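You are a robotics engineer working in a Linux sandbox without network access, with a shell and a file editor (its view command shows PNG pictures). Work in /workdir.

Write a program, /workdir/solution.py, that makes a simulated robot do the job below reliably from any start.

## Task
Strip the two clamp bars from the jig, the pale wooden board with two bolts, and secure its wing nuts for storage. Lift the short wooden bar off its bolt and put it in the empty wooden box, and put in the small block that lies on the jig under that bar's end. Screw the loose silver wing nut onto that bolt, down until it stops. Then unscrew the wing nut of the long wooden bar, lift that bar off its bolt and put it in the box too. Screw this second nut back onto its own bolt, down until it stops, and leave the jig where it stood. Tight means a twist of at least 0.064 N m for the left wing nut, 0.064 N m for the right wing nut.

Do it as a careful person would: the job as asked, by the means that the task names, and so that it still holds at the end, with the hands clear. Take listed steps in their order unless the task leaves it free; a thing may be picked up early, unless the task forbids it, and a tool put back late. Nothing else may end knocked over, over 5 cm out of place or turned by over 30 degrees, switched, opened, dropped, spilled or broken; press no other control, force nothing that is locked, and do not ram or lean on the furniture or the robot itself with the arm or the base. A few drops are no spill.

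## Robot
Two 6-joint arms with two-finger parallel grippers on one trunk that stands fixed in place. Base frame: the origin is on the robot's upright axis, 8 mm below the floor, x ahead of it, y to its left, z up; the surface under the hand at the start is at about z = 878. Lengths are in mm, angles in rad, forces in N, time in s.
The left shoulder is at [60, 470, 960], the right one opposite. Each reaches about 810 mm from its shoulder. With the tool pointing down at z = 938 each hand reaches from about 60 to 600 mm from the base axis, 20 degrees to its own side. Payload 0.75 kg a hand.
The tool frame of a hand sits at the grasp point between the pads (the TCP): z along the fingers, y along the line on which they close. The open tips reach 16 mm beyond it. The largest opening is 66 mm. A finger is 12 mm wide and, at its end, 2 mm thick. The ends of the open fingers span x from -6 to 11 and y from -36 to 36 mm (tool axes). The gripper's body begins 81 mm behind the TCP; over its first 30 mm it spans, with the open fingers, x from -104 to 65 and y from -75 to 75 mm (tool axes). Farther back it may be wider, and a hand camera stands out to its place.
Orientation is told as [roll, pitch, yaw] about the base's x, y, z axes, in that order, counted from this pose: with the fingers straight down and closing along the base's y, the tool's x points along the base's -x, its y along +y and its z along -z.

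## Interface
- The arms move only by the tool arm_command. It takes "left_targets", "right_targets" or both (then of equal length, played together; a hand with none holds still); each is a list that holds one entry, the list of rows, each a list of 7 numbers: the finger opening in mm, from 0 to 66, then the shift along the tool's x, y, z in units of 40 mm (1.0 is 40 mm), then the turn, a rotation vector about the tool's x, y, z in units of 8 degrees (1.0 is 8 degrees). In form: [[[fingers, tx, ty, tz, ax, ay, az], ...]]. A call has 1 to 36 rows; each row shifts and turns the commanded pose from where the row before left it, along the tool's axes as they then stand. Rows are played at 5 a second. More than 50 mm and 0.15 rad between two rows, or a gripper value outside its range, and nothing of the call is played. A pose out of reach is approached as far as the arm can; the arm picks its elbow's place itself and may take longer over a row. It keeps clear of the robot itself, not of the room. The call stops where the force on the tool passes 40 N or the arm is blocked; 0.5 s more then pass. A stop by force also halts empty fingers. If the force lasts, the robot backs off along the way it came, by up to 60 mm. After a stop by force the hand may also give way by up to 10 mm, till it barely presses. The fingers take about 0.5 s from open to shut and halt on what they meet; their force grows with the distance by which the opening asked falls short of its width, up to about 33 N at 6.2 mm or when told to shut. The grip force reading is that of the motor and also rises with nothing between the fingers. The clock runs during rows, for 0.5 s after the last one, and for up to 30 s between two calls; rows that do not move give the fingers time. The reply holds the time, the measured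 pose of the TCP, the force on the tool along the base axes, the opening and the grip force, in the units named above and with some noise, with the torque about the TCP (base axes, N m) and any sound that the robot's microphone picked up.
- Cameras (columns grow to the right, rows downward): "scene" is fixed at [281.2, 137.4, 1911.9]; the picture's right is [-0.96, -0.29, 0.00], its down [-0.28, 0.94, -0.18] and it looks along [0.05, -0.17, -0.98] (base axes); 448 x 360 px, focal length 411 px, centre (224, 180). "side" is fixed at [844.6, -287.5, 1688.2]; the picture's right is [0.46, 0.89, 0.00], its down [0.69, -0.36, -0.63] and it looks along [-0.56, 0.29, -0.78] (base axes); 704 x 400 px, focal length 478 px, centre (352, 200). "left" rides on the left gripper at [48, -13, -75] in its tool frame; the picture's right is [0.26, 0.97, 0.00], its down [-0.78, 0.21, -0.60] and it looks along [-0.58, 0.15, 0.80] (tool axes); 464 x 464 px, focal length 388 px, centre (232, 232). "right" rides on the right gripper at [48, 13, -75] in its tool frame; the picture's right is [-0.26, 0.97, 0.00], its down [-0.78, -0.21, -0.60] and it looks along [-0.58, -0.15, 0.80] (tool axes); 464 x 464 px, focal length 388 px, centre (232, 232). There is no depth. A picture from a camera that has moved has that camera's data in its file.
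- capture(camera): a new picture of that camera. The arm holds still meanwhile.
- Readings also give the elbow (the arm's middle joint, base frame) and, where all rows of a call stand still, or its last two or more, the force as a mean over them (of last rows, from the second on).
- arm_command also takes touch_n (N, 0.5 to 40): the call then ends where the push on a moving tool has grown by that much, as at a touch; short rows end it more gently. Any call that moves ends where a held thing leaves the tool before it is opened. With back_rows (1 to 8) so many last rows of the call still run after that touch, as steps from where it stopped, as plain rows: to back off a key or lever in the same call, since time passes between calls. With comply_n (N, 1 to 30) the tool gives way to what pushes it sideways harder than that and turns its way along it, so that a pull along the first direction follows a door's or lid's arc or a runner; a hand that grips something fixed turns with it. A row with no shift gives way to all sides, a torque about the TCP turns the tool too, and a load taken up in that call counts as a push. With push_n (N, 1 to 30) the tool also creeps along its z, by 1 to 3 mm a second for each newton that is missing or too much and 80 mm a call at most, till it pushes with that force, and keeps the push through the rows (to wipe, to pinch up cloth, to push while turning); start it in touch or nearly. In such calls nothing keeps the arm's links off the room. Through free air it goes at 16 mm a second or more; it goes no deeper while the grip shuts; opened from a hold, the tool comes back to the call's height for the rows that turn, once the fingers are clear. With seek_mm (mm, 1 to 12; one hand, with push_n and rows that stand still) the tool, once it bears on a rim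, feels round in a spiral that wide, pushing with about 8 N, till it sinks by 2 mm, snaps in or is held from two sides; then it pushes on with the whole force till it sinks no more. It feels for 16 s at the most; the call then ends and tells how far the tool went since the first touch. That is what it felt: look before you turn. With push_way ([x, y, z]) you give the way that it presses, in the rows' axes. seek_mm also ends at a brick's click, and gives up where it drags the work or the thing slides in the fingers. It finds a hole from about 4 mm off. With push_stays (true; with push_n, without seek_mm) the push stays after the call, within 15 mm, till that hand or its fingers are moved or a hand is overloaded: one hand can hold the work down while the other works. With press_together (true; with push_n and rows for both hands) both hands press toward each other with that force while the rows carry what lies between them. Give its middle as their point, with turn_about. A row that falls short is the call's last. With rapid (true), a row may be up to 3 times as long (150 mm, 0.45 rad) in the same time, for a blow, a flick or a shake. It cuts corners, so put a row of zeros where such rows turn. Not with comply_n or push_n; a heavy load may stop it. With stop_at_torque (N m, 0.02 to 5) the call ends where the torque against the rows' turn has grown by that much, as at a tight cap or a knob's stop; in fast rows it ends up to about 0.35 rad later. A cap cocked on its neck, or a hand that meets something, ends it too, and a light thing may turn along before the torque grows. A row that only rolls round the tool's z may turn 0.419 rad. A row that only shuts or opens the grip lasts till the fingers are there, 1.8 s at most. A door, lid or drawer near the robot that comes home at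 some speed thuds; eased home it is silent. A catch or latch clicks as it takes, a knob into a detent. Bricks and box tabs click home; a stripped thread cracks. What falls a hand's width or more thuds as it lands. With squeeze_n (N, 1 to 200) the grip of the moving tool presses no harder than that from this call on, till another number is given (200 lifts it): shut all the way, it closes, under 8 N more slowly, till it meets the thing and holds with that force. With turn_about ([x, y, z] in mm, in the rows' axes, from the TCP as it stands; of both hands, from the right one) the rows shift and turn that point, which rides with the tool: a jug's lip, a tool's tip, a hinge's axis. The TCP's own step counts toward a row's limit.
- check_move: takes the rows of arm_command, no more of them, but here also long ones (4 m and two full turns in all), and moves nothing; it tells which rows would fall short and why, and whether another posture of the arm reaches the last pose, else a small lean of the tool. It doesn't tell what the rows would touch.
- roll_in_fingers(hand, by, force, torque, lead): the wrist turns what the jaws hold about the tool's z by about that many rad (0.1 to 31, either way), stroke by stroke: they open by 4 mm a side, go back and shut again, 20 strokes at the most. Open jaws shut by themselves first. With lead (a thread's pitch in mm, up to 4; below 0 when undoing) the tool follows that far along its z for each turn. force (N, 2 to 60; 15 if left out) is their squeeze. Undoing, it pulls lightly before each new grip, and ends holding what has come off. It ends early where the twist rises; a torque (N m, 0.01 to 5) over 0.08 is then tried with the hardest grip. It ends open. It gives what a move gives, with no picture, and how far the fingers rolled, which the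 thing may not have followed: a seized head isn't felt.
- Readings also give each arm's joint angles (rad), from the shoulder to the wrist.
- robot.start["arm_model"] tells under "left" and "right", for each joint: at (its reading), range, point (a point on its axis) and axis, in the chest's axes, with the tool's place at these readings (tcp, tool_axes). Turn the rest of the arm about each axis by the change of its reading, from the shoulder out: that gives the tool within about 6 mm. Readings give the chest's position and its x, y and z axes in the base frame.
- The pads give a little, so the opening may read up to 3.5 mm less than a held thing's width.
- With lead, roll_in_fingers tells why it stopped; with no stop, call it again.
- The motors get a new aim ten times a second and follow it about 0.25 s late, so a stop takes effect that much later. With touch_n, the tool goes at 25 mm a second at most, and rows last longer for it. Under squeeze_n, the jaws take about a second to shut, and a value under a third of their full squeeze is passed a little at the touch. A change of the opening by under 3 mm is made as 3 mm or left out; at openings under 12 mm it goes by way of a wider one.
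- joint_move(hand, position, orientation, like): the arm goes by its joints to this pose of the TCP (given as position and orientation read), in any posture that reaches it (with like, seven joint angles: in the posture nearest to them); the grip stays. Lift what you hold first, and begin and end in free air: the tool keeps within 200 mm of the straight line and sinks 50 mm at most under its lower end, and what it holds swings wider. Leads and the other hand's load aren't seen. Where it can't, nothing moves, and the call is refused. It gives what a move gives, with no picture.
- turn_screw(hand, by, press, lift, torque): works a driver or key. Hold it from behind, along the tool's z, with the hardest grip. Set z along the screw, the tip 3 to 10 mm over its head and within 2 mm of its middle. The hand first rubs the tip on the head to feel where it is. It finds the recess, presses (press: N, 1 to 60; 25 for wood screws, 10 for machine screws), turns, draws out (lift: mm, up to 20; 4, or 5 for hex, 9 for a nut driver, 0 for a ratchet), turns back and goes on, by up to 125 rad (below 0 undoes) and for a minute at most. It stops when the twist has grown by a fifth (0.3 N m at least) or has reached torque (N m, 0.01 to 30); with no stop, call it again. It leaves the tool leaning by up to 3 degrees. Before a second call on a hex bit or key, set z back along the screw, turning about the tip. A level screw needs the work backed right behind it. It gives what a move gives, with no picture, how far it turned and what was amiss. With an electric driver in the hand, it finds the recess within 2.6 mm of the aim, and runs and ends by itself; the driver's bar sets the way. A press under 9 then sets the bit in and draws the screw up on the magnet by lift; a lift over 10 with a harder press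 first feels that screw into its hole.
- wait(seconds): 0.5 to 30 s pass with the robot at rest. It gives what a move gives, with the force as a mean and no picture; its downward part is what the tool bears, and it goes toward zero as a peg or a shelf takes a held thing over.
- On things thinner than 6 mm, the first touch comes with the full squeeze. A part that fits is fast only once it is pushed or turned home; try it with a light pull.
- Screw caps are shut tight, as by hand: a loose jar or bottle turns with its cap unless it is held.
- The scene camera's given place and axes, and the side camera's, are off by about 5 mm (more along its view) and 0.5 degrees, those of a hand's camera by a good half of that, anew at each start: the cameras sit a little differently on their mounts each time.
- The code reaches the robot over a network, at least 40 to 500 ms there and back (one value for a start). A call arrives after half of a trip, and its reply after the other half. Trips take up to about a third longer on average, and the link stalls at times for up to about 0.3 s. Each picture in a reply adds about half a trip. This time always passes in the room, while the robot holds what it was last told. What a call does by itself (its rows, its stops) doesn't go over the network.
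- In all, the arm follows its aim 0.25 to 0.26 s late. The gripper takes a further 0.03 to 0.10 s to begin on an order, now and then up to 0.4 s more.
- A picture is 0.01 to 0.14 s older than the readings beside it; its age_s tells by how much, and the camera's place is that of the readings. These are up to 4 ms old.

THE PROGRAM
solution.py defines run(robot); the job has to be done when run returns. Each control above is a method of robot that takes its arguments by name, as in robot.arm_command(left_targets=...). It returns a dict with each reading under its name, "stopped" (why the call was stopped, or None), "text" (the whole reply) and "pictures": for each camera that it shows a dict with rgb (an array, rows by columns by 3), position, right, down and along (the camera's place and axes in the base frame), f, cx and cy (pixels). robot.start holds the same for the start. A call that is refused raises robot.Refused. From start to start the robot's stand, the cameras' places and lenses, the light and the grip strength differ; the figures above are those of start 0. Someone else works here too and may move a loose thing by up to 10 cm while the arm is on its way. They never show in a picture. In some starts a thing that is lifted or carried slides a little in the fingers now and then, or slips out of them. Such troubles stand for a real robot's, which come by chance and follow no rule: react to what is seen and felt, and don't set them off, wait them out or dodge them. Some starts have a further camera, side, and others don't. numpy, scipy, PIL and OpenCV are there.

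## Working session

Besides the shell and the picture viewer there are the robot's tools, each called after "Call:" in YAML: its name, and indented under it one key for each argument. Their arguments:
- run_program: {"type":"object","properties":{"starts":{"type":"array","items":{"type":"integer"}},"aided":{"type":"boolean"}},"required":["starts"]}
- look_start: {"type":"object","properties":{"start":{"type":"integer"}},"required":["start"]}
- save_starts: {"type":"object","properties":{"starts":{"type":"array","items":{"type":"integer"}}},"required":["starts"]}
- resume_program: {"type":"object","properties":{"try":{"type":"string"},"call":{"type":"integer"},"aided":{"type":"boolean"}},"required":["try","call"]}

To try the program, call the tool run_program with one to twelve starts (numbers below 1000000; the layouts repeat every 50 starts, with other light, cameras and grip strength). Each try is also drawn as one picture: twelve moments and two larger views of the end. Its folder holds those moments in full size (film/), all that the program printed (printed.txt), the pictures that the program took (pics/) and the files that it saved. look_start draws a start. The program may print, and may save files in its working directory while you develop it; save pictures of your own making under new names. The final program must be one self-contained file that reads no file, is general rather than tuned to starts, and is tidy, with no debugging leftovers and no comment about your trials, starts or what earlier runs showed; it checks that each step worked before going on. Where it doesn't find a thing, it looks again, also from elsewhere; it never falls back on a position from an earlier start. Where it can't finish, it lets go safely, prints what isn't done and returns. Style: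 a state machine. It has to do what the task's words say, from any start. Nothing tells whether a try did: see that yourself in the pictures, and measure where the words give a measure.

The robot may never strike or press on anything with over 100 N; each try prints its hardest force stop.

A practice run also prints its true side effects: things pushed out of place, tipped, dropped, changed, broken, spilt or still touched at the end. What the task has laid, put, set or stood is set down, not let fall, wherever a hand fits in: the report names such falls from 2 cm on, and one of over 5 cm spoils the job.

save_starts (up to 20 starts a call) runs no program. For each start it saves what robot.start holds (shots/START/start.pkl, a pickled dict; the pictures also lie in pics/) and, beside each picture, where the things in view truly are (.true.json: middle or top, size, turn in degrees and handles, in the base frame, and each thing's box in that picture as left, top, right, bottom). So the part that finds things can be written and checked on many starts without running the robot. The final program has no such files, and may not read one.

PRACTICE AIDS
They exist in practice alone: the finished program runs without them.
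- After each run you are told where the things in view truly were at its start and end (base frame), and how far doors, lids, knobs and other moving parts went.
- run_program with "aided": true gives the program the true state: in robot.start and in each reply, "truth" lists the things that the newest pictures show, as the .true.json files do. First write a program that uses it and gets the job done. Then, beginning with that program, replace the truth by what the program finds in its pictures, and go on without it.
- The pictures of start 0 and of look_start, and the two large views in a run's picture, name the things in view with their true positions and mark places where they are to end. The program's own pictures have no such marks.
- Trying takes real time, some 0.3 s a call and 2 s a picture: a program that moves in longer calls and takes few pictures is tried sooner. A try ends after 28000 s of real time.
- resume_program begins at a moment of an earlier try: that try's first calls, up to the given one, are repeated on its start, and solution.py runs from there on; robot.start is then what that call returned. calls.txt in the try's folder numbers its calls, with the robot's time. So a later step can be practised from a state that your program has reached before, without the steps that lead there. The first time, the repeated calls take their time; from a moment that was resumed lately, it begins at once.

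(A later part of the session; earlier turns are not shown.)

```bash
cd /workdir && cat src/e_bench.py
```

```text
# ---------------------------------------------------------------- what lies where

TABLE_LIP = 45.0        # how far before the board a thing can still lie on the table


def is_bar(fit, on_edge):
    """Straight edges are common, so a bar has to show its hole, or else to fit very well."""
    if on_edge:
        return fit.merit > 0.38 and fit.support > 0.7
    hole = Fit(fit.picture, fit.solids[1:2], fit.pose, doubt_about(fit.pose, (3, 0.5, 0.1), np.full(3, 1e-3)), 0.05)
    return hole.search((3, 2, 1), 200).polish().merit > 0.35


class Thing:
    """A loose part, and what is known of where it is."""

    def __init__(self, name, faces, home_bolt=None):
        self.name, self.faces, self.home_bolt = name, faces, home_bolt
        self.is_nut = faces is NUT_FACES
        self.is_bar = bool(home_bolt) and not self.is_nut
        self.contrast = 0.05 if self.is_nut else 0.02
        self.pose = None
        self.bolt = None            # the bolt that it is on
        self.held = None            # its pose in the tool's frame while a hand holds it
        self.missing = False        # whether it has to be looked for
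        self.lay(0)

    def lay(self, face):
        """Takes it to rest on this one of its faces."""
        self.face, (self.size, self.solids) = face, self.faces[face]
        self.corners = cuboid((0, 0, self.size[2] / 2), self.size)
        spans = [np.linspace(-length / 2, length / 2, int(length / 9) + 2) for length in self.size[:2]]
        self.underside = np.array([(x, y, 0) for x in spans[0] for y in spans[1]])

    @property
    def middle(self):
        return apply(self.pose, UP * self.size[2] / 2)


class Bench:
    """The table, the jig, the box and the parts, as the pictures have shown them."""

    def __init__(self):
        self.table = self.home = self.jig = self.box = None
        self.box_from_above = None      # the box's pose as the scene camera has it
        self.short_bar = Thing("short bar", slab_faces(SHORT_BAR_SIZE, drilled=True), "right")
        self.long_bar = Thing("long bar", slab_faces(LONG_BAR_SIZE, drilled=True), "left")
        self.block = Thing("block", slab_faces(BLOCK_SIZE))
        self.nuts = {side: Thing(side + " wing nut", NUT_FACES, side) for side in BOLTS}
        self.things = [self.short_bar, self.long_bar, self.block, *self.nuts.values()]

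    def bolt(self, side, height=0.0):
        return self.jig @ pose(BOLTS[side] + UP * height)

    def height(self, thing):
        return apply(inverse(self.jig), thing.pose[:3, 3])[2]

    def inset(self, points):
        """How far points lie within the board's edge."""
        return (BOARD_SIZE[:2] / 2 - abs(apply(inverse(self.jig), points))[..., :2]).min(-1)

    def over_board(self, points, margin=0.0):
        return self.inset(points) > margin

    def inland(self, points):
        """How far points lie beyond where the board's near edge was at first. Short of that the table may end."""
        return apply(inverse(self.home), points)[..., 0] + BOARD_SIZE[0] / 2

    def over_box(self, points, margin=0.0):
        return (abs(apply(inverse(self.box), points))[..., :2] < BOX_SIZE[:2] / 2 - margin).all(-1)

    def lying(self, but=None):
        return [thing for thing in self.things if thing is not but and thing.pose is not None and thing.held is None]

    def screens(self, but=None):
        """The parts that may hide something from a camera."""
        return [(thing.pose, thing.solids) for thing in self.things if thing is not but and thing.pose is not None]

    def alone(self, picture, thing):
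        """The picture with all other parts masked."""
        return picture.without([apply(other.pose, other.corners) for other in self.lying(thing)])

    def ground(self, points):
        """The height of the table, the board or the box's floor under points."""
        normal, origin = self.jig[:3, 2], self.jig[:3, 3]
        board = origin[2] - (points[..., :2] - origin[:2]) @ normal[:2] / normal[2]
        level = np.where(self.over_board(points, -3), board, self.table[2, 3])
        return level if self.box is None else np.where(self.over_box(points), self.box[2, 3] + BOX_FLOOR, level)

    def headroom(self, points):
        return (points[..., 2] - self.ground(points)).min(-1)

    def bodies(self, but):
        """The frames and corners of the box's walls and of the parts that lie about."""
        return ([(thing.pose, thing.corners) for thing in self.lying(but)]
                + [(self.box, wall.corners) for wall in BOX_SHAPE if self.box is not None])

    def room(self, points, but=None):
        """How near a set of points comes to the bolts, the box's walls and the parts that lie about."""
        bolts = [(self.jig, bolt.corners) for bolt in BOLT_SHAPES.values()]
        return np.min([gap(points, *body) for body in bolts + self.bodies(but)], axis=0)

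    def relief(self, points, but):
        """The height of whatever is uppermost under points, the bolts aside."""
        level = self.ground(points)
        for place, corners in self.bodies(but):
            local = apply(inverse(place), np.dstack([points[..., :2], level]))
            inside = (abs(local - corners.mean(0)) < np.ptp(corners, axis=0) / 2 + 1)[..., :2].all(-1)
            level = np.where(inside, np.maximum(level, apply(place, corners)[:, 2].max()), level)
        return level

    def resting(self, thing, places, yaw):
        """The poses of a thing that lies at each of these places, propped up by whatever is under an end of it."""
        along = np.array([np.cos(yaw), np.sin(yaw), 0])
        levers = np.arange(1 if thing.is_nut else thing.size[0] / 2 - 3, 0, -8.0)
        ahead, behind = (self.relief(places[:, None] + way * levers[:, None] * along, thing) for way in (1, -1))
        slopes = (ahead[:, :, None] - behind[:, None]) / (levers[:, None] + levers)
        heights = (ahead[:, :, None] - slopes * levers[:, None]).reshape(len(places), -1)
        slopes = np.take_along_axis(slopes.reshape(heights.shape), heights.argmax(1)[:, None], 1)
        length = unit(along + slopes * UP)
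        width = unit(np.cross(np.where(self.over_board(places)[:, None], self.jig[:3, 2], UP), length))
        poses = np.tile(np.eye(4), (len(places), 1, 1))
        poses[:, :3] = np.dstack([length, width, np.cross(length, width), np.c_[places[:, :2], heights.max(1)]])
        return poses

    def on_table(self, jig):
        """The jig's pose with the height and slope at which it rests."""
        return flat_pose(jig[0, 3], jig[1, 3], self.table[2, 3], heading(jig)) @ BOARD_ON_TABLE

    def place_jig(self, jig):
        for thing in self.lying():
            if self.over_board(thing.pose[:3, 3]):
                thing.pose = jig @ inverse(self.jig) @ thing.pose
        self.jig = jig

    def find_board(self, picture, table_height):
        """Looks for the board anywhere before the robot."""
        candidates = grid(pose((0, 0, table_height)), np.arange(220, 720, 12.0), np.arange(-200, 420, 12.0),
                          np.arange(-0.63, 0.64, 0.07), base=BOARD_ON_TABLE)
        fits = sweep(picture, [BOARD], candidates, (8, 8, 8), (0.01, 0.01, 0.04), 0.08, 3, keep=3)
        return fits[0].pose if fits and fits[0].merit > 0.3 else None

    def see_jig(self, picture, side, reach=0.0, through=None):
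        """Finds the jig near where it was, or with one bolt through a point."""
        top = self.on_table(self.jig) @ pose(BOLTS[side] + UP * BOLT_HEIGHT)
        if through is not None:
            top = top @ pose(apply(inverse(top), through) * (1, 1, 0))
        steps, fits = np.arange(-reach, reach + 0.1, 3.0), []
        for swing, enough in (0.3, 0.6), (1.8, 0.42 if reach < 10 else 0.55):
            candidates = grid(pose(top[:3, 3]), steps, steps, np.arange(-swing, swing + 0.01, 0.03),
                              base=pose(rotation=top[:3, :3]))
            fits += sweep(picture, JIG_FROM_BOLT[side], candidates, (1.5, 1.5, 0.7), (0.003, 0.003, 0.02), 0.05, 3,
                          self.screens(), keep=2 if swing < 1 else 5)
            best = max(fits, key=lambda fit: fit.merit, default=None)
            if best and best.support > enough:
                self.place_jig(best.pose @ pose(-BOLTS[side] - UP * BOLT_HEIGHT))
                return True
        return False

    def fit_bolt(self, picture, side, top, shifts):
        """Fits the jig, which may hang from a nut, near a guess of where the top of a bolt is."""
        return Fit(picture, JIG_FROM_BOLT[side], top, doubt_about(top, shifts, (0.02, 0.02, 0.03)), 0.05,
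                   self.screens()).search().polish()

    def see_nut_on_bolt(self, picture, nut, doubt=1.0, braced=False):
        """Finds a nut whose height is known within the doubt, and with it the jig, which cannot turn if braced."""
        side, height, steps = nut.bolt, self.height(nut), np.arange(-9, 9.1, 1.5)
        bolt = BOLT_SHAPES[side]
        candidates = grid(self.bolt(side, height), steps, steps, np.arange(0, np.pi, 0.15))
        fits = sweep(picture, NUT_SHAPE + [bolt.shifted(-BOLTS[side] - UP * height)], candidates, (1.2, 1.2, doubt),
                     (0.005, 0.005, 0.08), nut.contrast, 3, keep=2, spacing=3)
        if not fits:
            return False
        if not self.see_jig(picture, side, through=fits[0].pose[:3, 3]):
            if not braced or fits[0].merit < 0.3:
                return False
            self.place_jig(self.jig @ pose(apply(inverse(self.bolt(side)), fits[0].pose[:3, 3]) * (1, 1, 0)))
        return self.see_nut_along(picture, nut, np.arange(-2 * doubt, 2 * doubt + 0.1, 1.0) + height)

    def see_nut_along(self, picture, nut, heights, steps=(0.0,)):
        """Finds how high a nut is on its bolt, and how it is turned. The bolt may be off by any of the steps."""
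        candidates = grid(self.bolt(nut.bolt), steps, steps, np.arange(0, np.pi, 0.12), heights)
        fits = sweep(picture, NUT_SHAPE, candidates, (0.4, 0.4, 1.0), (0.004, 0.004, 0.07), nut.contrast, 2,
                     [(self.jig, [BOLT_SHAPES[nut.bolt]])], keep=4, spacing=3)
        best = max(fits, key=lambda fit: fit.merit * fit.length, default=None)
        if best is None or best.merit < 0.25:
            return False
        nut.pose = best.pose
        return True

    def find_box(self, picture):
        """Looks for the box anywhere around the jig."""
        candidates = grid(self.table, np.arange(-150, 250, 10.0), np.arange(-520, 520, 10.0), np.arange(-1.57, 1.57, 0.07))
        candidates = [poses[~self.over_board(poses[:, :3, 3], -50)] for poses in candidates]
        fits = sweep(picture, BOX_SHAPE, candidates, (6, 6, 4), (0.005, 0.005, 0.04), 0.06, 3, keep=4)
        return [fit.pose for fit in fits]

    def box_near(self, picture, guess, reach):
        steps, twist = np.arange(-reach, reach + 0.1, 5.0), min(0.006 * reach, 0.7)
        candidates = grid(flat_pose(*guess[:2, 3], self.table[2, 3], heading(guess)), steps, steps,
                          np.arange(-twist, twist + 0.01, 0.04))
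        return sweep(picture, BOX_SHAPE, candidates, (3, 3, 3), (0.01, 0.01, 0.025), 0.06, 5, keep=5)

    def place_box(self, box):
        for thing in self.lying():
            if self.box is not None and self.over_box(thing.middle):
                thing.pose = box @ inverse(self.box) @ thing.pose
        self.box = box

    def see_box(self, picture, guess, reach, support=0.45):
        """Finds the box within reach of a guess."""
        fits = self.box_near(picture, guess, reach)
        if not fits or fits[0].support < support or fits[0].seen < 0.3:
            return False
        self.place_box(fits[0].pose)
        return True

    def box_moved(self, overview):
        """Follows the box in a picture of the scene camera. Tells whether it has moved."""
        before, after = (self.box_near(overview, self.box_from_above, reach) for reach in (0, 110))
        if not before or not after or after[0].merit < max(before[0].merit + 0.06, 0.2):
            return False
        step = step_between(self.box_from_above, after[0].pose) * (1, 1, 0, 0, 0, 1)
        self.box_from_above = after[0].pose
        self.place_box(nudged(self.box, step))
        return True

    def in_box(self, thing):
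        corners = apply(thing.pose, thing.corners)
        return self.over_box(corners).all() and corners[:, 2].max() < self.box[2, 3] + BOX_SIZE[2]

    def accept(self, thing, fits):
        if not fits or fits[0].merit < (0.3 if thing.is_nut else 0.15) or fits[0].support < 0.45 or fits[0].seen < 0.4:
            return False
        thing.pose = fits[0].pose
        if thing.bolt and thing.is_bar:
            along = apply(inverse(thing.pose), self.bolt(thing.bolt, self.height(thing))[:3, 3])[0]
            thing.pose = thing.pose @ pose((along - np.clip(along, -2, 2), 0, 0))
        return True

    def see_bar_along(self, picture, bar, heights):
        """Finds a bar with its bolt through its hole, turned any way. Unless it lies on the board it may be cocked."""
        foot, cocked = self.bolt(bar.bolt), 1.0 if max(heights) > 0 else 0.2
        fits = sweep(self.alone(picture, bar), bar.solids, grid(foot, [0], [0], np.arange(0, np.pi, 0.03), heights),
                     (2, 1, 2 * cocked), (0.04 * cocked, 0.06 * cocked, 0.02), bar.contrast, 3, [(self.jig, JIG_SHAPE[1:])])
        return self.accept(bar, [fit for fit in fits if abs(apply(inverse(fit.pose), foot[:3, 3])[1]) < 5])

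    def see_on_bolt(self, picture, thing):
        """Finds a nut or a bar on its bolt, first where it would rest and then anywhere along it."""
        thing.bolt = thing.home_bolt
        thing.lay(0)
        if thing.is_nut:
            heights = np.arange(THREAD_END - 4, THREAD_TOP + 2, 1.0)
            found = any(self.see_nut_along(picture, thing, heights, steps) for steps in ([0], np.arange(-5, 5.1, 1.0)))
        else:
            tops = BLOCK_SIZE[2] * (thing is self.short_bar), BOLT_HEIGHT - thing.size[2]
            found = any(self.see_bar_along(picture, thing, np.arange(0, top + 2, 5.0)) for top in tops)
        if not found:
            thing.bolt = None
        return found

    def see_again(self, picture, thing, reach=10):
        """Finds a thing close to where it was last seen."""
        steps = np.arange(-reach, reach + 0.1, 2.0)
        candidates = grid(pose(thing.pose[:3, 3]), steps, steps, np.arange(-0.2, 0.21, 0.04),
                          base=pose(rotation=thing.pose[:3, :3]))
        return self.accept(thing, sweep(self.alone(picture, thing), thing.solids, candidates, (1.5, 1.5, 1.0),
                                        (0.015, 0.015, 0.03), thing.contrast, 3, [(self.jig, JIG_SHAPE[1:])], keep=3, spacing=3))

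    def see_lying(self, picture, thing, centre):
        """Finds a thing that lies anywhere around a place, on any of its faces."""
        step = 3.0 if thing.is_nut else 4.0
        places = grid(pose(centre), *[np.arange(-120, 120.1, step)] * 2, [0])[0][:, :3, 3]
        places = places[self.inland(places) > -TABLE_LIP]
        picture = picture.without([*apply(self.jig, BOARD_EDGES), *(apply(*body) for body in self.bodies(thing))])
        found = []
        for face, (size, solids) in enumerate(thing.faces):
            yaws = np.arange(0, 2 * np.pi if thing.is_nut and face else np.pi, min(0.2, 8 / size[0]))
            fits = sweep(picture, solids, [self.resting(thing, places, yaw) for yaw in yaws], (2.5, 2.5, 1.5),
                         (0.015, 0.015, min(0.1, 4 / size[0])), thing.contrast, 3, keep=8, spacing=3)
            found += [(fit.merit - 0.04 * face, face, fit) for fit in fits if not thing.is_bar or is_bar(fit, face)]
        _, face, fit = max(found, key=lambda entry: entry[0], default=(0, 0, None))
        thing.lay(face)
        return bool(found) and self.accept(thing, [fit])

    def see_held(self, picture, thing, tool):
        """Finds how a thing sits in the hand."""
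        guess = tool @ thing.held
        doubt = doubt_about(guess, (2.5, 0.5, 2.5), (0.02, 0.08, 0.04), tool @ pose(UP * 10))
        fit = Fit(picture, thing.solids, guess, doubt, thing.contrast, spacing=3).search().polish()
        if fit.support < 0.4:
            return False
        thing.pose, thing.held = fit.pose, inverse(tool) @ fit.pose
        return True
```

```bash
cd /workdir && cat src/f_move.py
```

```text
# ---------------------------------------------------------------- choosing grips

LEANS = np.arange(-40, 41, 5.0)     # degrees about the line on which the fingers close
TIP_GAP = 3.5                       # how far the fingertips stay above a thing's underside
PLAY, LEAST_PLAY = 16.0, 8.0        # how much wider than a thing the fingers open, to take it and to let it go
LANE = flat_pose(-8, 18, BOX_FLOOR, np.radians(75))     # the part of the box that is kept free for the long bar
NEVER = np.inf


def crowding(room):
    return np.where(room < 2, NEVER, 3 * np.maximum(12 - room, 0) ** 2 - 0.2 * np.minimum(room, 40))


class Grip:
    """One way to hold a thing: across one of its level axes, with the hand leaned about that axis.

    tool is the hand's pose in the thing's frame. For a toppled nut the fingertips go right down to the ground.
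    """

    def __init__(self, thing, axis, sign, lean, offset=0.0):
        self.thing, self.width, self.lean, self.offset = thing, thing.size[axis], lean, offset
        self.cost = lean ** 2 / 5 + offset ** 2
        closing = sign * np.eye(3)[axis]
        along = turn(closing * np.radians(lean)) @ -UP
        tool = pose(rotation=np.column_stack([np.cross(closing, along), closing, along])) @ pose(-UP * (FINGERTIP - 4))
        lowest = min(apply(tool, hand_points(0)[:8]), key=lambda point: point[2])
        if thing.is_nut and thing.face:
            self.tool = pose(-lowest * (0, 1, 1)) @ tool
        else:
            self.tool = pose((offset, 0, TIP_GAP + thing.is_nut - lowest[2])) @ tool

    def costs(self, bench, arm, places, rise=20.0, play=PLAY):
        """How awkward it is for an arm to hold the thing so at each of these poses, and to rise from there."""
        tools = places @ self.tool
        able = arm.reaches(tools, rise)
        costs = np.full(len(tools), NEVER)
        if able.any():
            points = apply(tools[able], hand_points(self.width + play))
            floor = np.minimum(bench.headroom(places[able, None, :3, 3]), 0) - 2
            costs[able] = np.where(bench.headroom(points) < floor, NEVER, self.cost + arm.roll_for(tools[able]) ** 2
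                                   + crowding(bench.room(points, self.thing)))
        return costs


def grips_for(thing, offsets):
    axes = [0] if thing.is_nut else [axis for axis in (0, 1) if thing.size[axis] + PLAY < OPEN]
    return sorted((Grip(thing, axis, sign, lean, offset) for axis in axes for sign in (-1, 1) for lean in LEANS
                   for offset in offsets if abs(offset) < thing.size[0] / 2.5), key=lambda grip: grip.cost)


def best_grips(bench, arm, offers, places):
    """For each pose the least cost and the grip for it, out of offers of grips with a cost of their own."""
    best, chosen = np.full(len(places), NEVER), np.full(len(places), None)
    for grip, extra in offers.items():
        unsettled = np.flatnonzero(best > grip.cost + extra)
        costs = grip.costs(bench, arm, places[unsettled]) + extra
        better = costs < best[unsettled]
        best[unsettled[better]], chosen[unsettled[better]] = costs[better], grip
    return best, chosen


def free_places(bench, thing):
    """Poses on the board where a thing can be set down for a while, and how cramped or near the edge each is."""
    margin = 20 + thing.size[0] / 20
    xs, ys = (np.linspace(margin - half, half - margin, int(half / 7)) for half in BOARD_SIZE[:2] / 2)
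    places = np.concatenate(grid(bench.jig, xs, ys, np.radians(np.arange(0, 360, 15))))
    places = places[bench.inland(places[:, :3, 3]) > 0]
    rim = np.minimum(bench.inset(places[:, :3, 3]), bench.inland(places[:, :3, 3]) + 15)
    costs = (crowding(bench.room(apply(places, thing.underside), thing) - 4)
             + np.maximum(20 + thing.size[0] / 6 - rim, 0) ** 2 / 2)
    return places[costs < NEVER], costs[costs < NEVER]


def box_places(bench, thing):
    """Poses for a thing in the box, on its floor or else on what lies there, and how cramped each is."""
    lane, layers = bench.box @ LANE, (0.0, BLOCK_SIZE[2])
    if thing is bench.long_bar:
        steps = np.arange(-8, 8.1, 4.0)
        places = grid(lane, steps, steps, np.radians([-8, 0, 8, 172, 180, 188]), layers)
    else:
        step, twist = (14.0, 45) if thing is bench.block else (5.0, 15)
        places = grid(raised(bench.box, BOX_FLOOR), np.arange(-35, 35.1, step), np.arange(-70, 70.1, 14.0),
                      np.radians(np.arange(0, 360, twist)))
    places = np.concatenate(places)
    points = apply(places, thing.underside + UP * 6)
    room = bench.room(points, thing)
    if thing is not bench.long_bar:
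        room = np.minimum(room, gap(points, lane, bench.long_bar.corners))
    costs = crowding(np.minimum(room, 12)) + 600 * (places[:, 2, 3] > lane[2, 3] + 7)
    return places[costs < NEVER], costs[costs < NEVER]


def brace_pose(bench, arm, side):
    """A pose with the shut fingers on a near corner of the board, clear of a hand that turns above a bolt."""
    edges = apply(bench.jig, [[(x, y, 0) for x in range(-76, -30, 6)] for y in (-163, 140)])
    tools = np.array([pose(tip, turn(UP * bearing) @ turn([0, -lean, 0]) @ TOOL_DOWN @ turn(UP * spin)) @ FROM_FINGERTIP
                      for tip in [edge[np.argmax(bench.inland(edge) > -12)] for edge in edges]
                      for bearing in np.radians(np.arange(-90, 91, 15)) for lean in np.radians(np.arange(10, 51, 10))
                      for spin in np.radians(np.arange(0, 360, 30))])
    tools = tools[arm.reaches(tools, 75)]
    hand = hand_points(0)
    points = apply(tools, hand)
    away = np.linalg.norm(apply(inverse(bench.bolt(side)), points)[..., :2], axis=-1).min(-1) - TURNING_HAND
    room = np.minimum(bench.room(points), bench.headroom(points[:, hand[:, 2] < -20]) - 10)
    spare = np.minimum(away, room).clip(max=30) - 10 * tools[:, 2, 2]
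    return tools[np.argmax(spare)] if (np.minimum(away, room) > 15).any() else None


# ---------------------------------------------------------------- fetching and carrying

CLEARANCE = 16.0
BRACE_FORCE = 12.0
NEAR_VIEW, SEARCH_VIEW, BOX_VIEW = 175.0, 250.0, 330.0      # how far the camera is from what it looks at


class Porter:
    """Finds, picks up, carries and sets down the loose things, with one hand at a time."""

    def __init__(self, robot, bench):
        self.robot, self.bench = robot, bench
        self.arms = [Arm(robot, "left"), Arm(robot, "right")]
        self.arm = self.load = None
        self.helper = None          # the other arm, while it holds the jig down

    def use(self, arm):
        """Parks the hand that was at work, to make way for this one."""
        if self.arm not in (arm, None):
            self.travel(self.arm.parked)
        self.arm = arm

    def brace(self, side):
        """Has the other hand hold the jig down while this one works a bolt, where there is room for both."""
        helper = next(arm for arm in self.arms if arm is not self.arm)
        post = brace_pose(self.bench, helper, side)
        if self.helper is None and post is not None:
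            self.helper = helper
            helper.move(raised(post, 70), 0)
            helper.move(raised(post, 15), pace=15.0)
            helper.settle(raised(post, 15), 3.0, 5.0, 2)
            helper.move(post, pace=8.0)
            helper.send([[0] * 7] * 8, push_n=BRACE_FORCE, push_way=(-helper.reading[2, :3]).tolist(), push_stays=True)

    def unbrace(self):
        helper, self.helper = self.helper, None
        if helper:
            helper.move(raised(helper.tool, 85), pace=15.0)
            helper.move(helper.parked)

    def lift_needed(self, tools):
        """How much higher than these poses the hand and its load are clear of everything."""
        points = hand_points(self.arm.opening)
        if self.load:
            points = np.vstack([points, apply(self.load.held, self.load.underside)])
        points = apply(np.array(tools), points).reshape(-1, 3)
        lift = max(0.0, CLEARANCE - self.bench.headroom(points))
        while self.bench.room(points + UP * lift) < CLEARANCE:
            lift += 4.0
        return lift

    def go(self, target, **options):
        stopped = self.arm.move(self.arm.leaned(target, reach=EASY_REACH + 10), **options)
        self.check_load()
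        if stopped and "reach" not in stopped and "left the tool" not in stopped:
            raise Setback(f"the {self.arm.side} hand was {stopped}")

    def travel(self, target):
        """Rises as far as needed, and crosses over to a pose or to the first clear place above it."""
        self.unbrace()
        arm, start = self.arm, self.arm.tool
        target = raised(target, self.lift_needed([target]))
        path = [start] + [arm.tool_at(joints) for joints in arm.path(arm.joints, arm.joints_for(target), 15.0)]
        low = [tool[2, 3] + lift for tool in path for lift in [self.lift_needed([tool])] if lift > 0]
        level = max(low, default=-np.inf)
        if level > start[2, 3]:
            self.go(raised(start, level - start[2, 3] + 3), pace=20.0)
        self.go(raised(target, max(level - target[2, 3], 0)))
        if level > target[2, 3] + 5:
            self.go(target)

    def view(self, point, distance, bearing=None):
        self.travel(self.arm.view_pose(point, distance, bearing))
        if self.arm.opening < OPEN - 4:
            self.arm.grip(OPEN)
        return self.arm.look()

    def view_box(self, box):
        self.use(self.arms[1])
        return self.view(apply(box, (0, -40, BOX_SIZE[2])), BOX_VIEW, heading(self.bench.table) + np.pi / 2)

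    def overview(self, camera="scene"):
        return Picture(self.robot.capture(camera=camera)["pictures"][camera])

    def nearest_arm(self, point):
        return min(self.arms, key=lambda arm: np.linalg.norm(point - arm.shoulder) - 120 * (arm is self.arm))

    def find(self, thing, centre):
        """Looks for a loose thing at a place, and then from places farther and farther around it."""
        centre = np.r_[centre[:2], self.bench.ground(centre)]
        spots = [centre + self.bench.table[:3, :3] @ (x, y, 0) for x in (0, -110, 110) for y in (0, -110, 110, -220, 220)]
        spots = [spot for spot in spots if self.bench.inland(spot) > -TABLE_LIP]
        for spot in sorted(spots, key=lambda spot: np.linalg.norm(spot - centre) + 0.6 * np.linalg.norm(spot[:2])):
            self.use(self.nearest_arm(spot))
            if self.bench.see_lying(self.view(spot, SEARCH_VIEW), thing, spot):
                if self.bench.see_again(self.view(thing.middle, NEAR_VIEW + thing.size[0] / 3), thing):
                    return
        thing.pose = None
        raise Setback(f"the {thing.name} is nowhere to be seen")

    def check_load(self):
        load = self.load
        if load:
            load.pose = self.arm.tool @ load.held
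            if self.arm.opening < 9 or "left the tool" in (self.arm.reply["stopped"] or ""):
                self.arm.grip(0)
                if self.arm.opening < 9:
                    self.load = load.held = None
                    self.arm.grip(30)
                    raise Missing(load, f"the {load.name} slipped out of the hand")

    def pick(self, arm, grip):
        thing, bench = grip.thing, self.bench
        self.use(arm)
        axes = (thing.pose @ grip.tool)[:3, :3]
        self.travel(arm.facing(thing.middle + axes[:, 0] * thing.size[0] / 5, NEAR_VIEW + thing.size[0] / 3, axes))
        if arm.opening < OPEN - 4:
            arm.grip(OPEN)
        if not bench.see_again(arm.look(), thing):
            raise Missing(thing, f"the {thing.name} is no longer where it was")
        arm.grip(grip.width + PLAY)
        self.travel(raised(thing.pose @ grip.tool, 30))
        close = raised(thing.pose @ grip.tool, thing.size[2] + 3)
        arm.move(close, pace=15.0)
        arm.settle(close, 2.0, 4.0, 3)
        if not bench.see_again(arm.look(), thing, 10 if thing.is_nut else 4) and thing.is_nut:
            raise Missing(thing, f"the {thing.name} is no longer where it was")
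        arm.lower(thing.pose @ grip.tool)
        arm.grip(0)
        if not -4 < arm.opening - grip.width < 2:
            arm.grip(grip.width + PLAY)
            raise Missing(thing, f"the fingers did not close on the {thing.name}")
        self.load, thing.held = thing, inverse(arm.tool) @ thing.pose
        thing.held[1, 3] = 0
        if thing.bolt:
            way = bench.jig[:3, 2] * (BOLT_HEIGHT + 12 - bench.height(thing))
            self.go(pose(way) @ arm.tool, pace=5.0)
            thing.bolt = None

    def put(self, place, play=PLAY):
        """Sets the load down at a pose, and lets go of it."""
        arm, thing = self.arm, self.load
        self.travel(raised(place @ inverse(thing.held), 25))
        self.bench.see_held(arm.look(), thing, arm.tool)
        target = place @ inverse(thing.held)
        self.go(raised(target, 18), pace=15.0)
        arm.settle(raised(target, 18), 2.0, 15.0, 2)
        self.check_load()
        arm.lower(target, 3.0)
        self.check_load()
        if (arm.tool - target)[2, 3] > 17:
            raise Setback(f"something is in the way of the {thing.name}")
        self.release(play)

    def release(self, play):
        thing = self.load
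        self.arm.grip(min(self.arm.opening + play, OPEN))
        thing.held = self.load = None
        thing.pose = self.bench.resting(thing, thing.pose[None, :3, 3], heading(thing.pose))[0]

    def let_down(self):
        """Lowers the load onto whatever is under it, and lets go of it."""
        points = apply(self.load.pose, self.load.underside)[None]
        self.arm.lower(raised(self.arm.tool, (self.bench.relief(points, self.load) - points[..., 2]).max()), 3.0)
        self.release(PLAY)

    def set_aside(self):
        """Sets the load down on a roomy part of the board that is easy to reach."""
        arm, thing = self.arm, self.load
        places = free_places(self.bench, thing)[0]
        tools = places @ inverse(thing.held)
        room = self.bench.room(apply(tools, hand_points(OPEN)[::3]), thing)
        rim = self.bench.inset(places[:, :3, 3])
        costs = (np.linalg.norm((tools - arm.tool)[:, :3, 3], axis=1) + 30 * abs(arm.roll_for(tools))
                 - 5 * np.minimum(room, 35) - 3 * np.minimum(rim, 50) + 10 * np.maximum(arm.stretch(tools) - EASY_REACH + 15, 0))
        self.put(places[np.argmin(costs)])

    def plan(self, thing, wanted, grips):
        """The cost, the arm and the grip for taking a thing, and where to set it down for a new grip, if need be."""
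        bench, rise = self.bench, 60.0 if thing.bolt else 20.0
        here = {arm: {grip: grip.costs(bench, arm, thing.pose[None], rise)[0] for grip in grips} for arm in self.arms}
        there = {arm: {grip: wanted(arm, grip) if not grip.offset else NEVER for grip in grips} for arm in self.arms}
        plans = [(here[arm][grip] + there[arm][grip], arm, grip, None) for arm in self.arms for grip in grips]
        if min(plan[0] for plan in plans) > 300:
            places, cramped = free_places(bench, thing)
            onward = np.min([best_grips(bench, arm, there[arm], places)[0] for arm in self.arms], axis=0)
            onward += cramped + 300 + np.linalg.norm(places[:, :3, 3] - thing.middle, axis=1) / 50
            places, onward = places[onward < NEVER], onward[onward < NEVER]
            for arm in self.arms if len(places) else []:
                costs, chosen = best_grips(bench, arm, here[arm], places)
                best = np.argmin(costs + onward)
                plans.append((costs[best] + onward[best], arm, chosen[best], places[best]))
        return min(plans, key=lambda plan: plan[0])

    def take(self, thing, wanted):
        """Gets a thing into a hand, by way of the other hand where need be.

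        wanted(arm, grip) tells the cost of going on with that grip.
        """
        for _ in range(3):
            for offsets in [0], [0, -20, 20, -40, 40]:
                cost, arm, grip, place = self.plan(thing, wanted, grips_for(thing, offsets))
                if cost < NEVER:
                    break
            else:
                raise Missing(thing, f"no hand can get hold of the {thing.name}")
            self.pick(arm, grip)
            if place is None:
                return grip
            self.put(place)
        raise Setback(f"the {thing.name} does not come within reach")

    def stow(self, thing):
        """Puts a thing in the box."""
        bench = self.bench

        def best_place(arm, grip, places, cramped):
            costs = grip.costs(bench, arm, places, 60.0, LEAST_PLAY) + cramped
            return (costs.min(), places[np.argmin(costs)]) if len(places) else (NEVER, None)

        choice = box_places(bench, thing)
        grip = self.take(thing, lambda arm, grip: best_place(arm, grip, *choice)[0] / 2)
        slot = inverse(bench.box) @ best_place(self.arm, grip, *choice)[1]
        for _ in range(2):
            self.travel(raised(bench.box @ slot @ grip.tool, BOX_SIZE[2] + 15))
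            if not bench.box_moved(self.overview()):
                break
        if self.arm.stretch(bench.box @ slot @ grip.tool) > FULL_REACH:
            raise Setback("the box has been moved out of this hand's reach")
        self.put(bench.box @ slot, LEAST_PLAY)
        place, picture = thing.pose, self.view_box(bench.box)
        bench.see_box(picture, bench.box, 20, support=0.6)
        thing.pose = place
        bench.see_again(picture, thing)
        if not bench.in_box(thing):
            raise Missing(thing, f"the {thing.name} does not lie in the box")

    def stand_up(self, nut):
        """Takes a toppled nut with the hand leaned one way, and lets it settle with the hand leaned the other."""
        bench, rim = self.bench, apply(TOPPLED, (0, NUT_SIZE[1] / 2, 1))
        places, cramped = free_places(bench, nut)
        roomy = bench.over_board(places[:, :3, 3], 45)
        places = places[roomy] @ pose(rim + UP, turn([np.radians(72), 0, 0])) @ pose(-rim)

        def costs(arm, grip):
            return grip.costs(bench, arm, places) + cramped[roomy] if grip.tool[1, 2] < -0.4 else np.array([NEVER])

        grip = self.take(nut, lambda arm, grip: costs(arm, grip).min())
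        self.put(places[np.argmin(costs(self.arm, grip))])
        self.find(nut, nut.middle)
        if nut.face:
            raise Setback(f"the {nut.name} fell back on its side")

    def drag_jig(self, side, shift):
        """Pinches the top of a bolt and drags the jig by it."""
        bench, shift = self.bench, shift * (1, 1, 0)
        pinch = bench.bolt(side, BOLT_HEIGHT - (8 if bench.nuts[side].bolt else 13))
        ends = [pinch[:3, 3], pinch[:3, 3] + shift]
        arm = min(self.arms, key=lambda arm: np.linalg.norm(ends - arm.shoulder, axis=1).max())
        self.use(arm)
        far = max(ends, key=lambda end: np.linalg.norm(end - arm.shoulder))
        tool = arm.leaned(arm.upright(far) @ FROM_FINGERTIP, far, EASY_REACH - 15)
        hold = inverse(bench.jig) @ pose(ends[0] - far) @ tool
        self.travel(raised(bench.jig @ hold, 30))
        arm.grip(44)
        if not bench.see_jig(arm.look(), side, 9.0):
            raise Setback(f"the {side} bolt is not where it should be")
        arm.settle(raised(bench.jig @ hold, 12), 2.0, 4.0, 3)
        arm.lower(bench.jig @ hold)
        arm.grip(0)
        if arm.opening > 2:
            target = pose(shift) @ arm.tool
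            arm.move(target, pace=4.0)
            arm.settle(target, 2.0, 5.0, 2)
            bench.place_jig(pose(shift) @ bench.jig)
        arm.grip(44)

    def swing_jig(self, angle):
        """Turns the jig about its right end, by pushing its left end along with the shut fingers."""
        bench, arm, way = self.bench, self.arms[0], np.sign(angle)
        pivot, edge = apply(bench.jig, [(0, -150, 0), (way * BOARD_SIZE[0] / 2, 140, -BOARD_SIZE[2] + 2 - 3 * (way > 0))])
        push = -way * unit(bench.jig[:3, 0] * (1, 1, 0))
        edge[2] += 3 * (bench.inland(edge) < -15)
        self.use(arm)
        start, end = (arm.leaned(pose(tip, turn(UP * heading(bench.jig)) @ TOOL_DOWN) @ FROM_FINGERTIP, tip,
                                 EASY_REACH - 15)
                      for tip in (edge - 22 * push, edge + (290 * abs(angle) - 6) * push))
        self.travel(raised(start, 30))
        arm.grip(0)
        arm.settle(raised(start, 15), 3.0, 5.0, 2)
        arm.lower(start, 3.0)
        arm.move(end, pace=4.0)
        arm.move(pose(10 * (UP - push)) @ arm.tool, pace=8.0)
        bench.place_jig(pose(pivot, turn(UP * angle)) @ pose(-pivot) @ bench.jig)
```

```bash
cd /workdir && cat src/g_nuts.py src/h_job.py
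```

```text
# ---------------------------------------------------------------- turning the nuts

SPIN = 2.75                 # how far the tool is turned each way at the most
WOUND = ROLL_LIMIT - np.pi / 2      # the spin near which a stroke begins
CLEAR_OF_WINGS = 50.0       # the opening for turning back
HOLDS_TIPS = 22.0           # the least opening with both wing tips between the fingers
DEEP, SHALLOW = 15.0, 24.0  # how far beyond the TCP a nut's underside should lie; deeper in, the fingers are hollow
PRESS, HARD_PRESS = 4.0, 7.0    # how far the aim is put below a gripped nut, to keep the jig from turning
TIGHT, TWIST_NOISE = 0.064, 0.07    # N m


def bolt_stretch(arm, jig, side):
    """How far an arm must stretch to turn a nut at the top of a bolt."""
    return arm.stretch(arm.upright(apply(jig, BOLTS[side] + UP * (THREAD_TOP + 20)), axis=jig[:3, 2]))


def work_place(bench, arms, side):
    """The arm that works a bolt, and where the jig must stand for it: at home, unless that is out of reach."""
    plans = [(np.hypot(x, y) + 15 * bool(x or y) + 4 * max(bolt_stretch(arm, jig, side) - EASY_REACH - 3, 0), arm, jig)
             for x in np.arange(0, -50, -7.0) for y in np.arange(-20, 91, 10.0) for arm in arms
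             for jig in [pose(bench.table[:3, :2] @ (x, y)) @ bench.home]]
    return min(plans, key=lambda plan: plan[0] + bolt_stretch(plan[1], plan[2], side) / 100)[1:]


class Turner:
    """Works one nut along one bolt, holding it by the tips of its wings."""

    def __init__(self, porter, side):
        self.porter, self.bench, self.side = porter, porter.bench, side
        self.nut = self.bench.nuts[side]
        self.arm, self.jig_place = work_place(self.bench, porter.arms, side)
        self.sink = 1.5         # how far below its aim the hand tends to come to rest

    @property
    def height(self):
        return self.bench.height(self.nut)

    def station(self, height, spin, offset=np.zeros(3)):
        """The tool's pose along the bolt, with the point at this offset from the TCP at a height on its axis."""
        seat = self.bench.bolt(self.side, height)
        tool = self.arm.upright(seat[:3, 3], spin, seat[:3, 2]) @ pose(-offset)
        return self.arm.leaned(tool, apply(tool, UP * 12), FULL_REACH)

    def picture(self):
        """A picture from the working hand, with the helping one masked."""
        helper, hand = self.porter.helper, np.vstack([hand_points(0), hand_points(0) - UP * 60])
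        return self.arm.look().without([apply(helper.tool, hand)] if helper else [])

    def look(self, doubt=1.0):
        for _ in range(2):
            if self.bench.see_nut_on_bolt(self.picture(), self.nut, doubt, bool(self.porter.helper)):
                return
            doubt = max(doubt, 3.0)
        raise Missing(self.nut, f"the {self.nut.name} is not where it should be on its bolt")

    def see_bolt(self):
        self.porter.check_load()
        picture = self.picture()
        if not self.bench.see_jig(picture, self.side, 9.0):
            raise Setback(f"the {self.side} bolt is not where it should be")
        return picture

    def approach(self):
        """Brings the open fingers down round the bolt, to just above the nut."""
        self.porter.use(self.arm)
        self.porter.travel(self.station(BOLT_HEIGHT + 35, 0.0))
        self.arm.grip(CLEAR_OF_WINGS)
        self.porter.brace(self.side)
        self.porter.go(self.station(self.height + 42, 0.0), pace=15.0)
        self.look(2.0)

    @property
    def base(self):
        """Where the nut's underside lies in the tool's frame."""
        return apply(inverse(self.arm.tool), self.nut.pose[:3, 3])

    def centre(self, depth, least=DEEP, most=SHALLOW):
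        """Brings the tool's axis onto the nut's, and the nut to a depth in the hand unless it is within limits."""
        arm, base = self.arm, self.base
        slant = np.linalg.norm((arm.tool - self.station(self.height + base[2], arm.spin))[:3, 2])
        if not least < base[2] < most or np.hypot(*base[:2]) > 6 or slant > 0.03:
            above = self.station(self.height + depth + self.sink + 9, arm.spin)
            arm.move(above, CLEAR_OF_WINGS, pace=15.0)
            arm.settle(above, 2.5, 5.0, 2)
            arm.lower(self.station(self.height + depth + self.sink, arm.spin))
            self.sink = np.clip(self.sink + (depth - self.base[2]) / 2, -2.0, 8.0)
        elif np.hypot(*apply(inverse(arm.tool), self.nut.middle)[:2]) > 2.0:
            arm.trim(self.nut.middle, base[2] - 8)

    def grasp(self, way):
        """Turns the open fingers back to the wings' tips, and shuts them. Tells whether they hold the tips."""
        arm = self.arm
        tips = arm.spin + heading(inverse(arm.tool) @ self.nut.pose) + np.pi / 2
        angle = wrap(tips + way * WOUND, np.pi) - way * WOUND - arm.spin
        if abs(angle) > 0.08:
            arm.send(arm.roll_rows(angle, CLEAR_OF_WINGS))
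        if not DEEP - 2.5 < self.base[2] < SHALLOW + 1 or np.hypot(*self.base[:2]) > 5:
            return False
        arm.grip(0)
        if arm.opening < HOLDS_TIPS:
            arm.grip(CLEAR_OF_WINGS)
            return False
        return True

    def let_go(self, way, start, press):
        """Opens after a turn that began at this spin, and winds back for the next."""
        arm, angle = self.arm, self.arm.spin - start
        self.nut.pose = self.nut.pose @ flat_pose(0, 0, -angle * PITCH / (2 * np.pi), -angle)
        arm.send([arm.dip_row(0 if arm.reply["stopped"] else -press, CLEAR_OF_WINGS)]
                 + (arm.roll_rows(-way * np.pi, CLEAR_OF_WINGS) if way * arm.spin > np.pi - ROLL_LIMIT else []))

    def stroke(self, way, press=PRESS, rate=0.41, most=np.pi):
        """Turns the nut by up to half a turn: down for way 1, up for way -1. Tells whether that went smoothly."""
        arm = self.arm
        if not self.grasp(way):
            return False
        start = arm.spin
        angle = way * min(most, np.pi if way * start < SPIN - np.pi else np.pi / 2 - way * start)
        stopped = (arm.send([arm.dip_row(press, 0)])
                   or arm.send(arm.roll_rows(angle, 0, angle * PITCH / (2 * np.pi), rate)))
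        smooth = not stopped and arm.opening > HOLDS_TIPS
        self.let_go(way, start, press)
        return smooth

    def run_to(self, goal, way):
        """Spins the nut along the free part of the thread, until it has passed a height."""
        heights = [self.height]
        while way * (self.height - goal) > 0:
            self.centre(20 - way)
            if self.stroke(way) and way * (self.height - goal) > PITCH / 2:
                self.stroke(way)
            self.look()
            heights.append(self.height)
            if abs(wrap(heading(self.bench.jig) - heading(self.jig_place))) > 0.35:
                raise Setback("the jig has turned with the nut")
            if len(heights) > 8 and way * (heights[-9] - self.height) < 2 * PITCH:
                raise Setback(f"the {self.nut.name} does not follow the thread")

    def feel(self, opening):
        """Turns the hand a short step clockwise, and tells the twist against it."""
        self.arm.send(self.arm.roll_rows(0.25, opening))
        return -self.arm.twist

    def tighten(self):
        """Turns the nut on in short steps, until the twist that it takes shows that it is tight."""
        arm, twists, tight = self.arm, [], False
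        idle = np.mean([self.feel(CLEAR_OF_WINGS) for _ in range(10)])
        for _ in range(12):
            self.centre(19, DEEP, 22)
            if self.grasp(1):
                start = arm.spin
                arm.send([arm.dip_row(PRESS, 0)])
                while not tight and arm.opening > HOLDS_TIPS and arm.spin < min(start + 2.9, SPIN - 0.2):
                    twists.append(self.feel(0) - idle)
                    tight = any(np.mean(twists[-count:]) > TIGHT + TWIST_NOISE / np.sqrt(count)
                                for count in range(5, len(twists) + 1))
                arm.grip(CLEAR_OF_WINGS)
                self.let_go(1, start, PRESS)
            self.look()
            if tight:
                return
        raise Setback(f"the {self.nut.name} does not come to a stop")

    def loosen(self):
        """Breaks the nut free, slowly and while pressing the jig down."""
        for _ in range(2):
            self.centre(19, DEEP, 22)
            self.stroke(-1, HARD_PRESS, 0.1, 0.7)
            self.look()

    def tug(self, target):
        """Moves the gripped nut a little, and takes a picture."""
        arm = self.arm
        for _ in range(2):
            if np.linalg.norm((arm.tool - target)[:3, 3]) > 5:
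                arm.move(arm.leaned(target, reach=FULL_REACH), pace=5.0)
        self.nut.pose = arm.tool @ self.nut.held
        return self.picture()

    def leaves_bolt(self):
        """Lifts the gripped nut and moves it aside. Tells whether the bolt is seen to stay behind."""
        arm, bench, top = self.arm, self.bench, self.bench.bolt(self.side, BOLT_HEIGHT)
        bolt = bench.fit_bolt(self.tug(pose(top[:3, 2] * 17) @ arm.tool), self.side, raised(top, 4), (2, 2, 6))
        rise, lifted = max((bolt.pose - top)[2, 3], 0), arm.tool
        if bolt.support < 0.45 or rise > 5 or self.height - rise < THREAD_TOP + 6:
            return False
        picture = self.tug(lifted @ pose((-9, -6 * arm.mirror, -2)))
        stayed, followed = (bench.fit_bolt(picture, self.side, guess, (0.7, 0.7, 2))
                            for guess in (bolt.pose, arm.tool @ inverse(lifted) @ bolt.pose))
        if followed.merit > stayed.merit:
            arm.move(lifted, pace=5.0)
        return stayed.merit >= followed.merit

    def comes_off(self):
        """Tries the gripped nut with a light pull. Keeps it in the hand if it is free, and else lets go of it."""
        arm, nut, down = self.arm, self.nut, self.arm.tool
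        if self.leaves_bolt():
            self.porter.load, nut.bolt = nut, None
            self.porter.check_load()
            return True
        arm.lower(down, 2.0)
        nut.pose, nut.bolt = self.bench.bolt(self.side, THREAD_TOP - 1), self.side
        self.porter.load = nut.held = None
        arm.send([[CLEAR_OF_WINGS] + [0] * 6] + arm.roll_rows(-np.sign(arm.spin) * np.pi, CLEAR_OF_WINGS))
        return False

    def take_off(self):
        """Turns the nut out of the last of the thread, and lifts it away."""
        arm, nut = self.arm, self.nut
        for _ in range(8):
            self.centre(20, 17, 23)
            if self.grasp(-1):
                nut.held = inverse(arm.tool) @ nut.pose
                arm.send(arm.roll_rows(-SPIN - arm.spin, 0))
                if self.comes_off():
                    return
            self.look()
        raise Setback(f"the {nut.name} does not come off")

    def line_up(self):
        """Brings the held nut onto the bolt's axis, just above its top."""
        arm, nut = self.arm, self.nut
        above = self.station(THREAD_TOP + 15, -SPIN, nut.held[:3, 3])
        arm.move(above, pace=10.0)
        arm.settle(above, 2.0, 4.0, 3)
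        for _ in range(2):
            seen = self.bench.see_held(self.see_bolt(), nut, arm.tool)
            if not seen or np.hypot(*nut.held[:2, 2]) > 0.1 or (abs(nut.held[:2, 3]) > (3, 1)).any():
                raise Setback(f"the {nut.name} sits askew in the hand")
            arm.lower(self.station(THREAD_TOP + 6, -SPIN, nut.held[:3, 3]), 0.5)

    def put_on(self):
        """Fetches the loose nut, sets it on the bolt and starts it on the thread."""
        arm, nut, porter = self.arm, self.nut, self.porter
        porter.take(nut, lambda hand, grip: 0.0 if hand is arm and grip.lean == 0 else NEVER)
        porter.travel(self.station(THREAD_TOP + 20, -SPIN, nut.held[:3, 3]))
        porter.brace(self.side)
        for _ in range(3):
            self.line_up()
            arm.lower(self.station(THREAD_TOP - 1, -SPIN, nut.held[:3, 3]), 5.0)
            arm.send([arm.dip_row(2, 0)] + arm.roll_rows(SPIN - arm.spin, 0, 1.2, 0.3))
            if not self.comes_off():
                return self.look()
        raise Setback(f"the {nut.name} does not take the thread")

# ---------------------------------------------------------------- the job

TABLE_HEIGHT = 872.0        # roughly; the pictures tell it better
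TRIES = 8


class State(Enum):
    SURVEY = "find the jig, the bars and the box"
    STOW_SHORT_BAR = "put the short bar in the box"
    STOW_BLOCK = "put the block in the box"
    SCREW_RIGHT_NUT = "screw the loose nut down"
    FREE_LEFT_NUT = "unscrew the long bar's nut"
    STOW_LONG_BAR = "put the long bar in the box"
    SCREW_LEFT_NUT = "screw the second nut back down"
    RESTORE_JIG = "leave the jig where it stood"
    DONE = "done"

    @property
    def following(self):
        return list(State)[list(State).index(self) + 1]


class Job:
    """The state machine. A state's action returns once its step is seen to have worked, or raises a Setback."""

    def __init__(self, robot):
        self.robot = robot
        self.bench = bench = Bench()
        self.porter = Porter(robot, bench)
        self.cameras = cycle(name for name in ("scene", "side", "left") if name in robot.start["pictures"])
        self.actions = {
            State.SURVEY: self.survey,
            State.STOW_SHORT_BAR: lambda: self.stow(bench.short_bar),
            State.STOW_BLOCK: lambda: self.stow(bench.block),
            State.SCREW_RIGHT_NUT: lambda: self.screw_down("right"),
            State.FREE_LEFT_NUT: lambda: self.unscrew("left"),
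            State.STOW_LONG_BAR: lambda: self.stow(bench.long_bar),
            State.SCREW_LEFT_NUT: lambda: self.screw_down("left"),
            State.RESTORE_JIG: self.restore_jig,
        }

    def run(self):
        state, setbacks = State.SURVEY, Counter()
        while state is not State.DONE and setbacks[state] < TRIES:
            if self.attempt(self.actions[state], state.value):
                state = state.following
            else:
                setbacks[state] += 1
        while not self.attempt(lambda: self.porter.use(None), "clear the hands") and self.porter.load:
            self.porter.let_down()
        while state is not State.DONE:
            print("not done:", state.value)
            state = state.following

    def attempt(self, action, purpose):
        """Sets down whatever a hand still holds, and then acts. Tells whether that worked."""
        try:
            if self.porter.load:
                self.porter.set_aside()
            action()
        except (Setback, self.robot.Refused) as trouble:
            print(f"setback while trying to {purpose}: {trouble}")
            if isinstance(trouble, Missing):
                trouble.thing.missing = True
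            return False
        return True

    def survey(self):
        bench, porter = self.bench, self.porter
        for arm in porter.arms:
            arm.move(arm.parked)
        picture = porter.overview(next(self.cameras))
        jig = bench.find_board(picture, TABLE_HEIGHT)
        if jig is None:
            raise Setback("the jig is not to be seen")
        bench.table = flat_pose(*jig[:2, 3], jig[2, 3] - BOARD_ON_TABLE[2, 3], heading(jig))
        bench.home = bench.jig = jig = bench.on_table(jig)
        boxes = bench.find_box(picture)
        for arm in porter.arms[::-1]:
            porter.use(arm)
            for point, distance, slant in ((0, 0, 0), 420, 0.0), ((-10, -80, 0), 270, 0.3):
                picture = porter.view(apply(jig, point), distance, heading(jig) - arm.mirror * slant)
                if not (arm.calibrate_mount(picture) and arm.calibrate_joints(picture, JIG_SHAPE, jig)):
                    raise Setback(f"the {arm.side} hand does not see the jig")
            if arm.side == "right" and not any(self.see_box(box) for box in boxes):
                raise Setback("the box is not to be seen")
        if not all(bench.see_on_bolt(picture, bar) for bar in (bench.long_bar, bench.short_bar)):
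            raise Setback("the bars are not to be seen on their bolts")
        bench.box_from_above = bench.box
        for fit in bench.box_near(porter.overview(), bench.box, 20)[:1]:
            bench.box_from_above = fit.pose
        ends = apply(bench.short_bar.pose, [(-30, 0, 0), (30, 0, 0)])
        bench.block.pose = bench.resting(bench.block, ends[[np.argmax(ends[:, 2] - bench.ground(ends))]], 0.0)[0]
        bench.nuts["left"].bolt, bench.nuts["left"].pose = "left", bench.bolt("left", THREAD_END)
        bench.block.missing = bench.nuts["right"].missing = True

    def see_box(self, guess):
        picture = self.porter.view_box(guess)
        return self.bench.see_box(picture, guess, 25) or self.bench.see_box(picture, guess, 110)

    def check_jig(self, side):
        bench, porter = self.bench, self.porter
        point = bench.bolt(side)[:3, 3]
        porter.use(porter.nearest_arm(point))
        for distance, reach in (270, 24), (400, 60), (430, 111):
            if bench.see_jig(porter.view(point, distance, heading(bench.jig) - porter.arm.mirror * 0.3), side, reach):
                return
        raise Setback("the jig is not where it was")

    def locate(self, thing):
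        """Looks for a thing that is missing, first on its bolt if it may be there."""
        bench, porter = self.bench, self.porter
        if thing.missing and thing.home_bolt and (thing.is_nut or thing.bolt or thing.pose is None):
            point = bench.bolt(thing.home_bolt, THREAD_END)[:3, 3]
            picture = porter.view(point, NEAR_VIEW + thing.size[0] / 2)
            thing.missing = not (bench.see_jig(picture, thing.home_bolt, 9.0) and bench.see_on_bolt(picture, thing))
        if thing.missing:
            thing.bolt = None
            porter.find(thing, bench.bolt("right")[:3, 3] if thing.pose is None else thing.middle)
            thing.missing = False

    def bring_jig(self, goal, side, shift, angle):
        """Sees to it that a bolt stands where it does with the jig at a pose, and that the jig is turned so."""
        bench = self.bench
        for attempt in range(7):
            self.check_jig(side)
            miss = step_between(bench.bolt(side), goal @ pose(BOLTS[side]))
            leeway = 1.0 if attempt < 4 else 2.0
            if abs(miss[5]) > angle * leeway and abs(miss[5]) * 150 > np.hypot(*miss[:2]):
                self.porter.swing_jig(np.clip(miss[5], -0.25, 0.25))
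            elif np.hypot(*miss[:2]) > shift * leeway:
                self.porter.drag_jig(side, miss[:3])
            else:
                return
        raise Setback("the jig does not stay where it is slid")

    def set_up(self, side):
        """Has the jig stand where a hand can work this bolt."""
        self.bench.box_moved(self.porter.overview())
        turner = Turner(self.porter, side)
        far = bolt_stretch(turner.arm, self.bench.jig, side) > EASY_REACH + 10
        self.bring_jig(turner.jig_place, side, 6.0 if far else 20.0, 0.25)
        return turner

    def stow(self, thing):
        self.set_up(thing.home_bolt or "right")
        self.locate(thing)
        if not self.bench.in_box(thing):
            self.porter.stow(thing)

    def screw_down(self, side):
        turner, nut = self.set_up(side), self.bench.nuts[side]
        self.locate(nut)
        if nut.face:
            self.porter.stand_up(nut)
        if nut.bolt:
            turner.approach()
        else:
            turner.put_on()
        turner.run_to(THREAD_END + 2, 1)
        turner.tighten()

    def unscrew(self, side):
        turner, nut = self.set_up(side), self.bench.nuts[side]
        self.locate(nut)
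        if nut.bolt:
            turner.approach()
            turner.loosen()
            turner.run_to(THREAD_TOP - 1, -1)
            turner.take_off()
            self.porter.set_aside()

    def restore_jig(self):
        self.bring_jig(self.bench.home, "left", 7.0, 0.05)


def run(robot):
    Job(robot).run()
```

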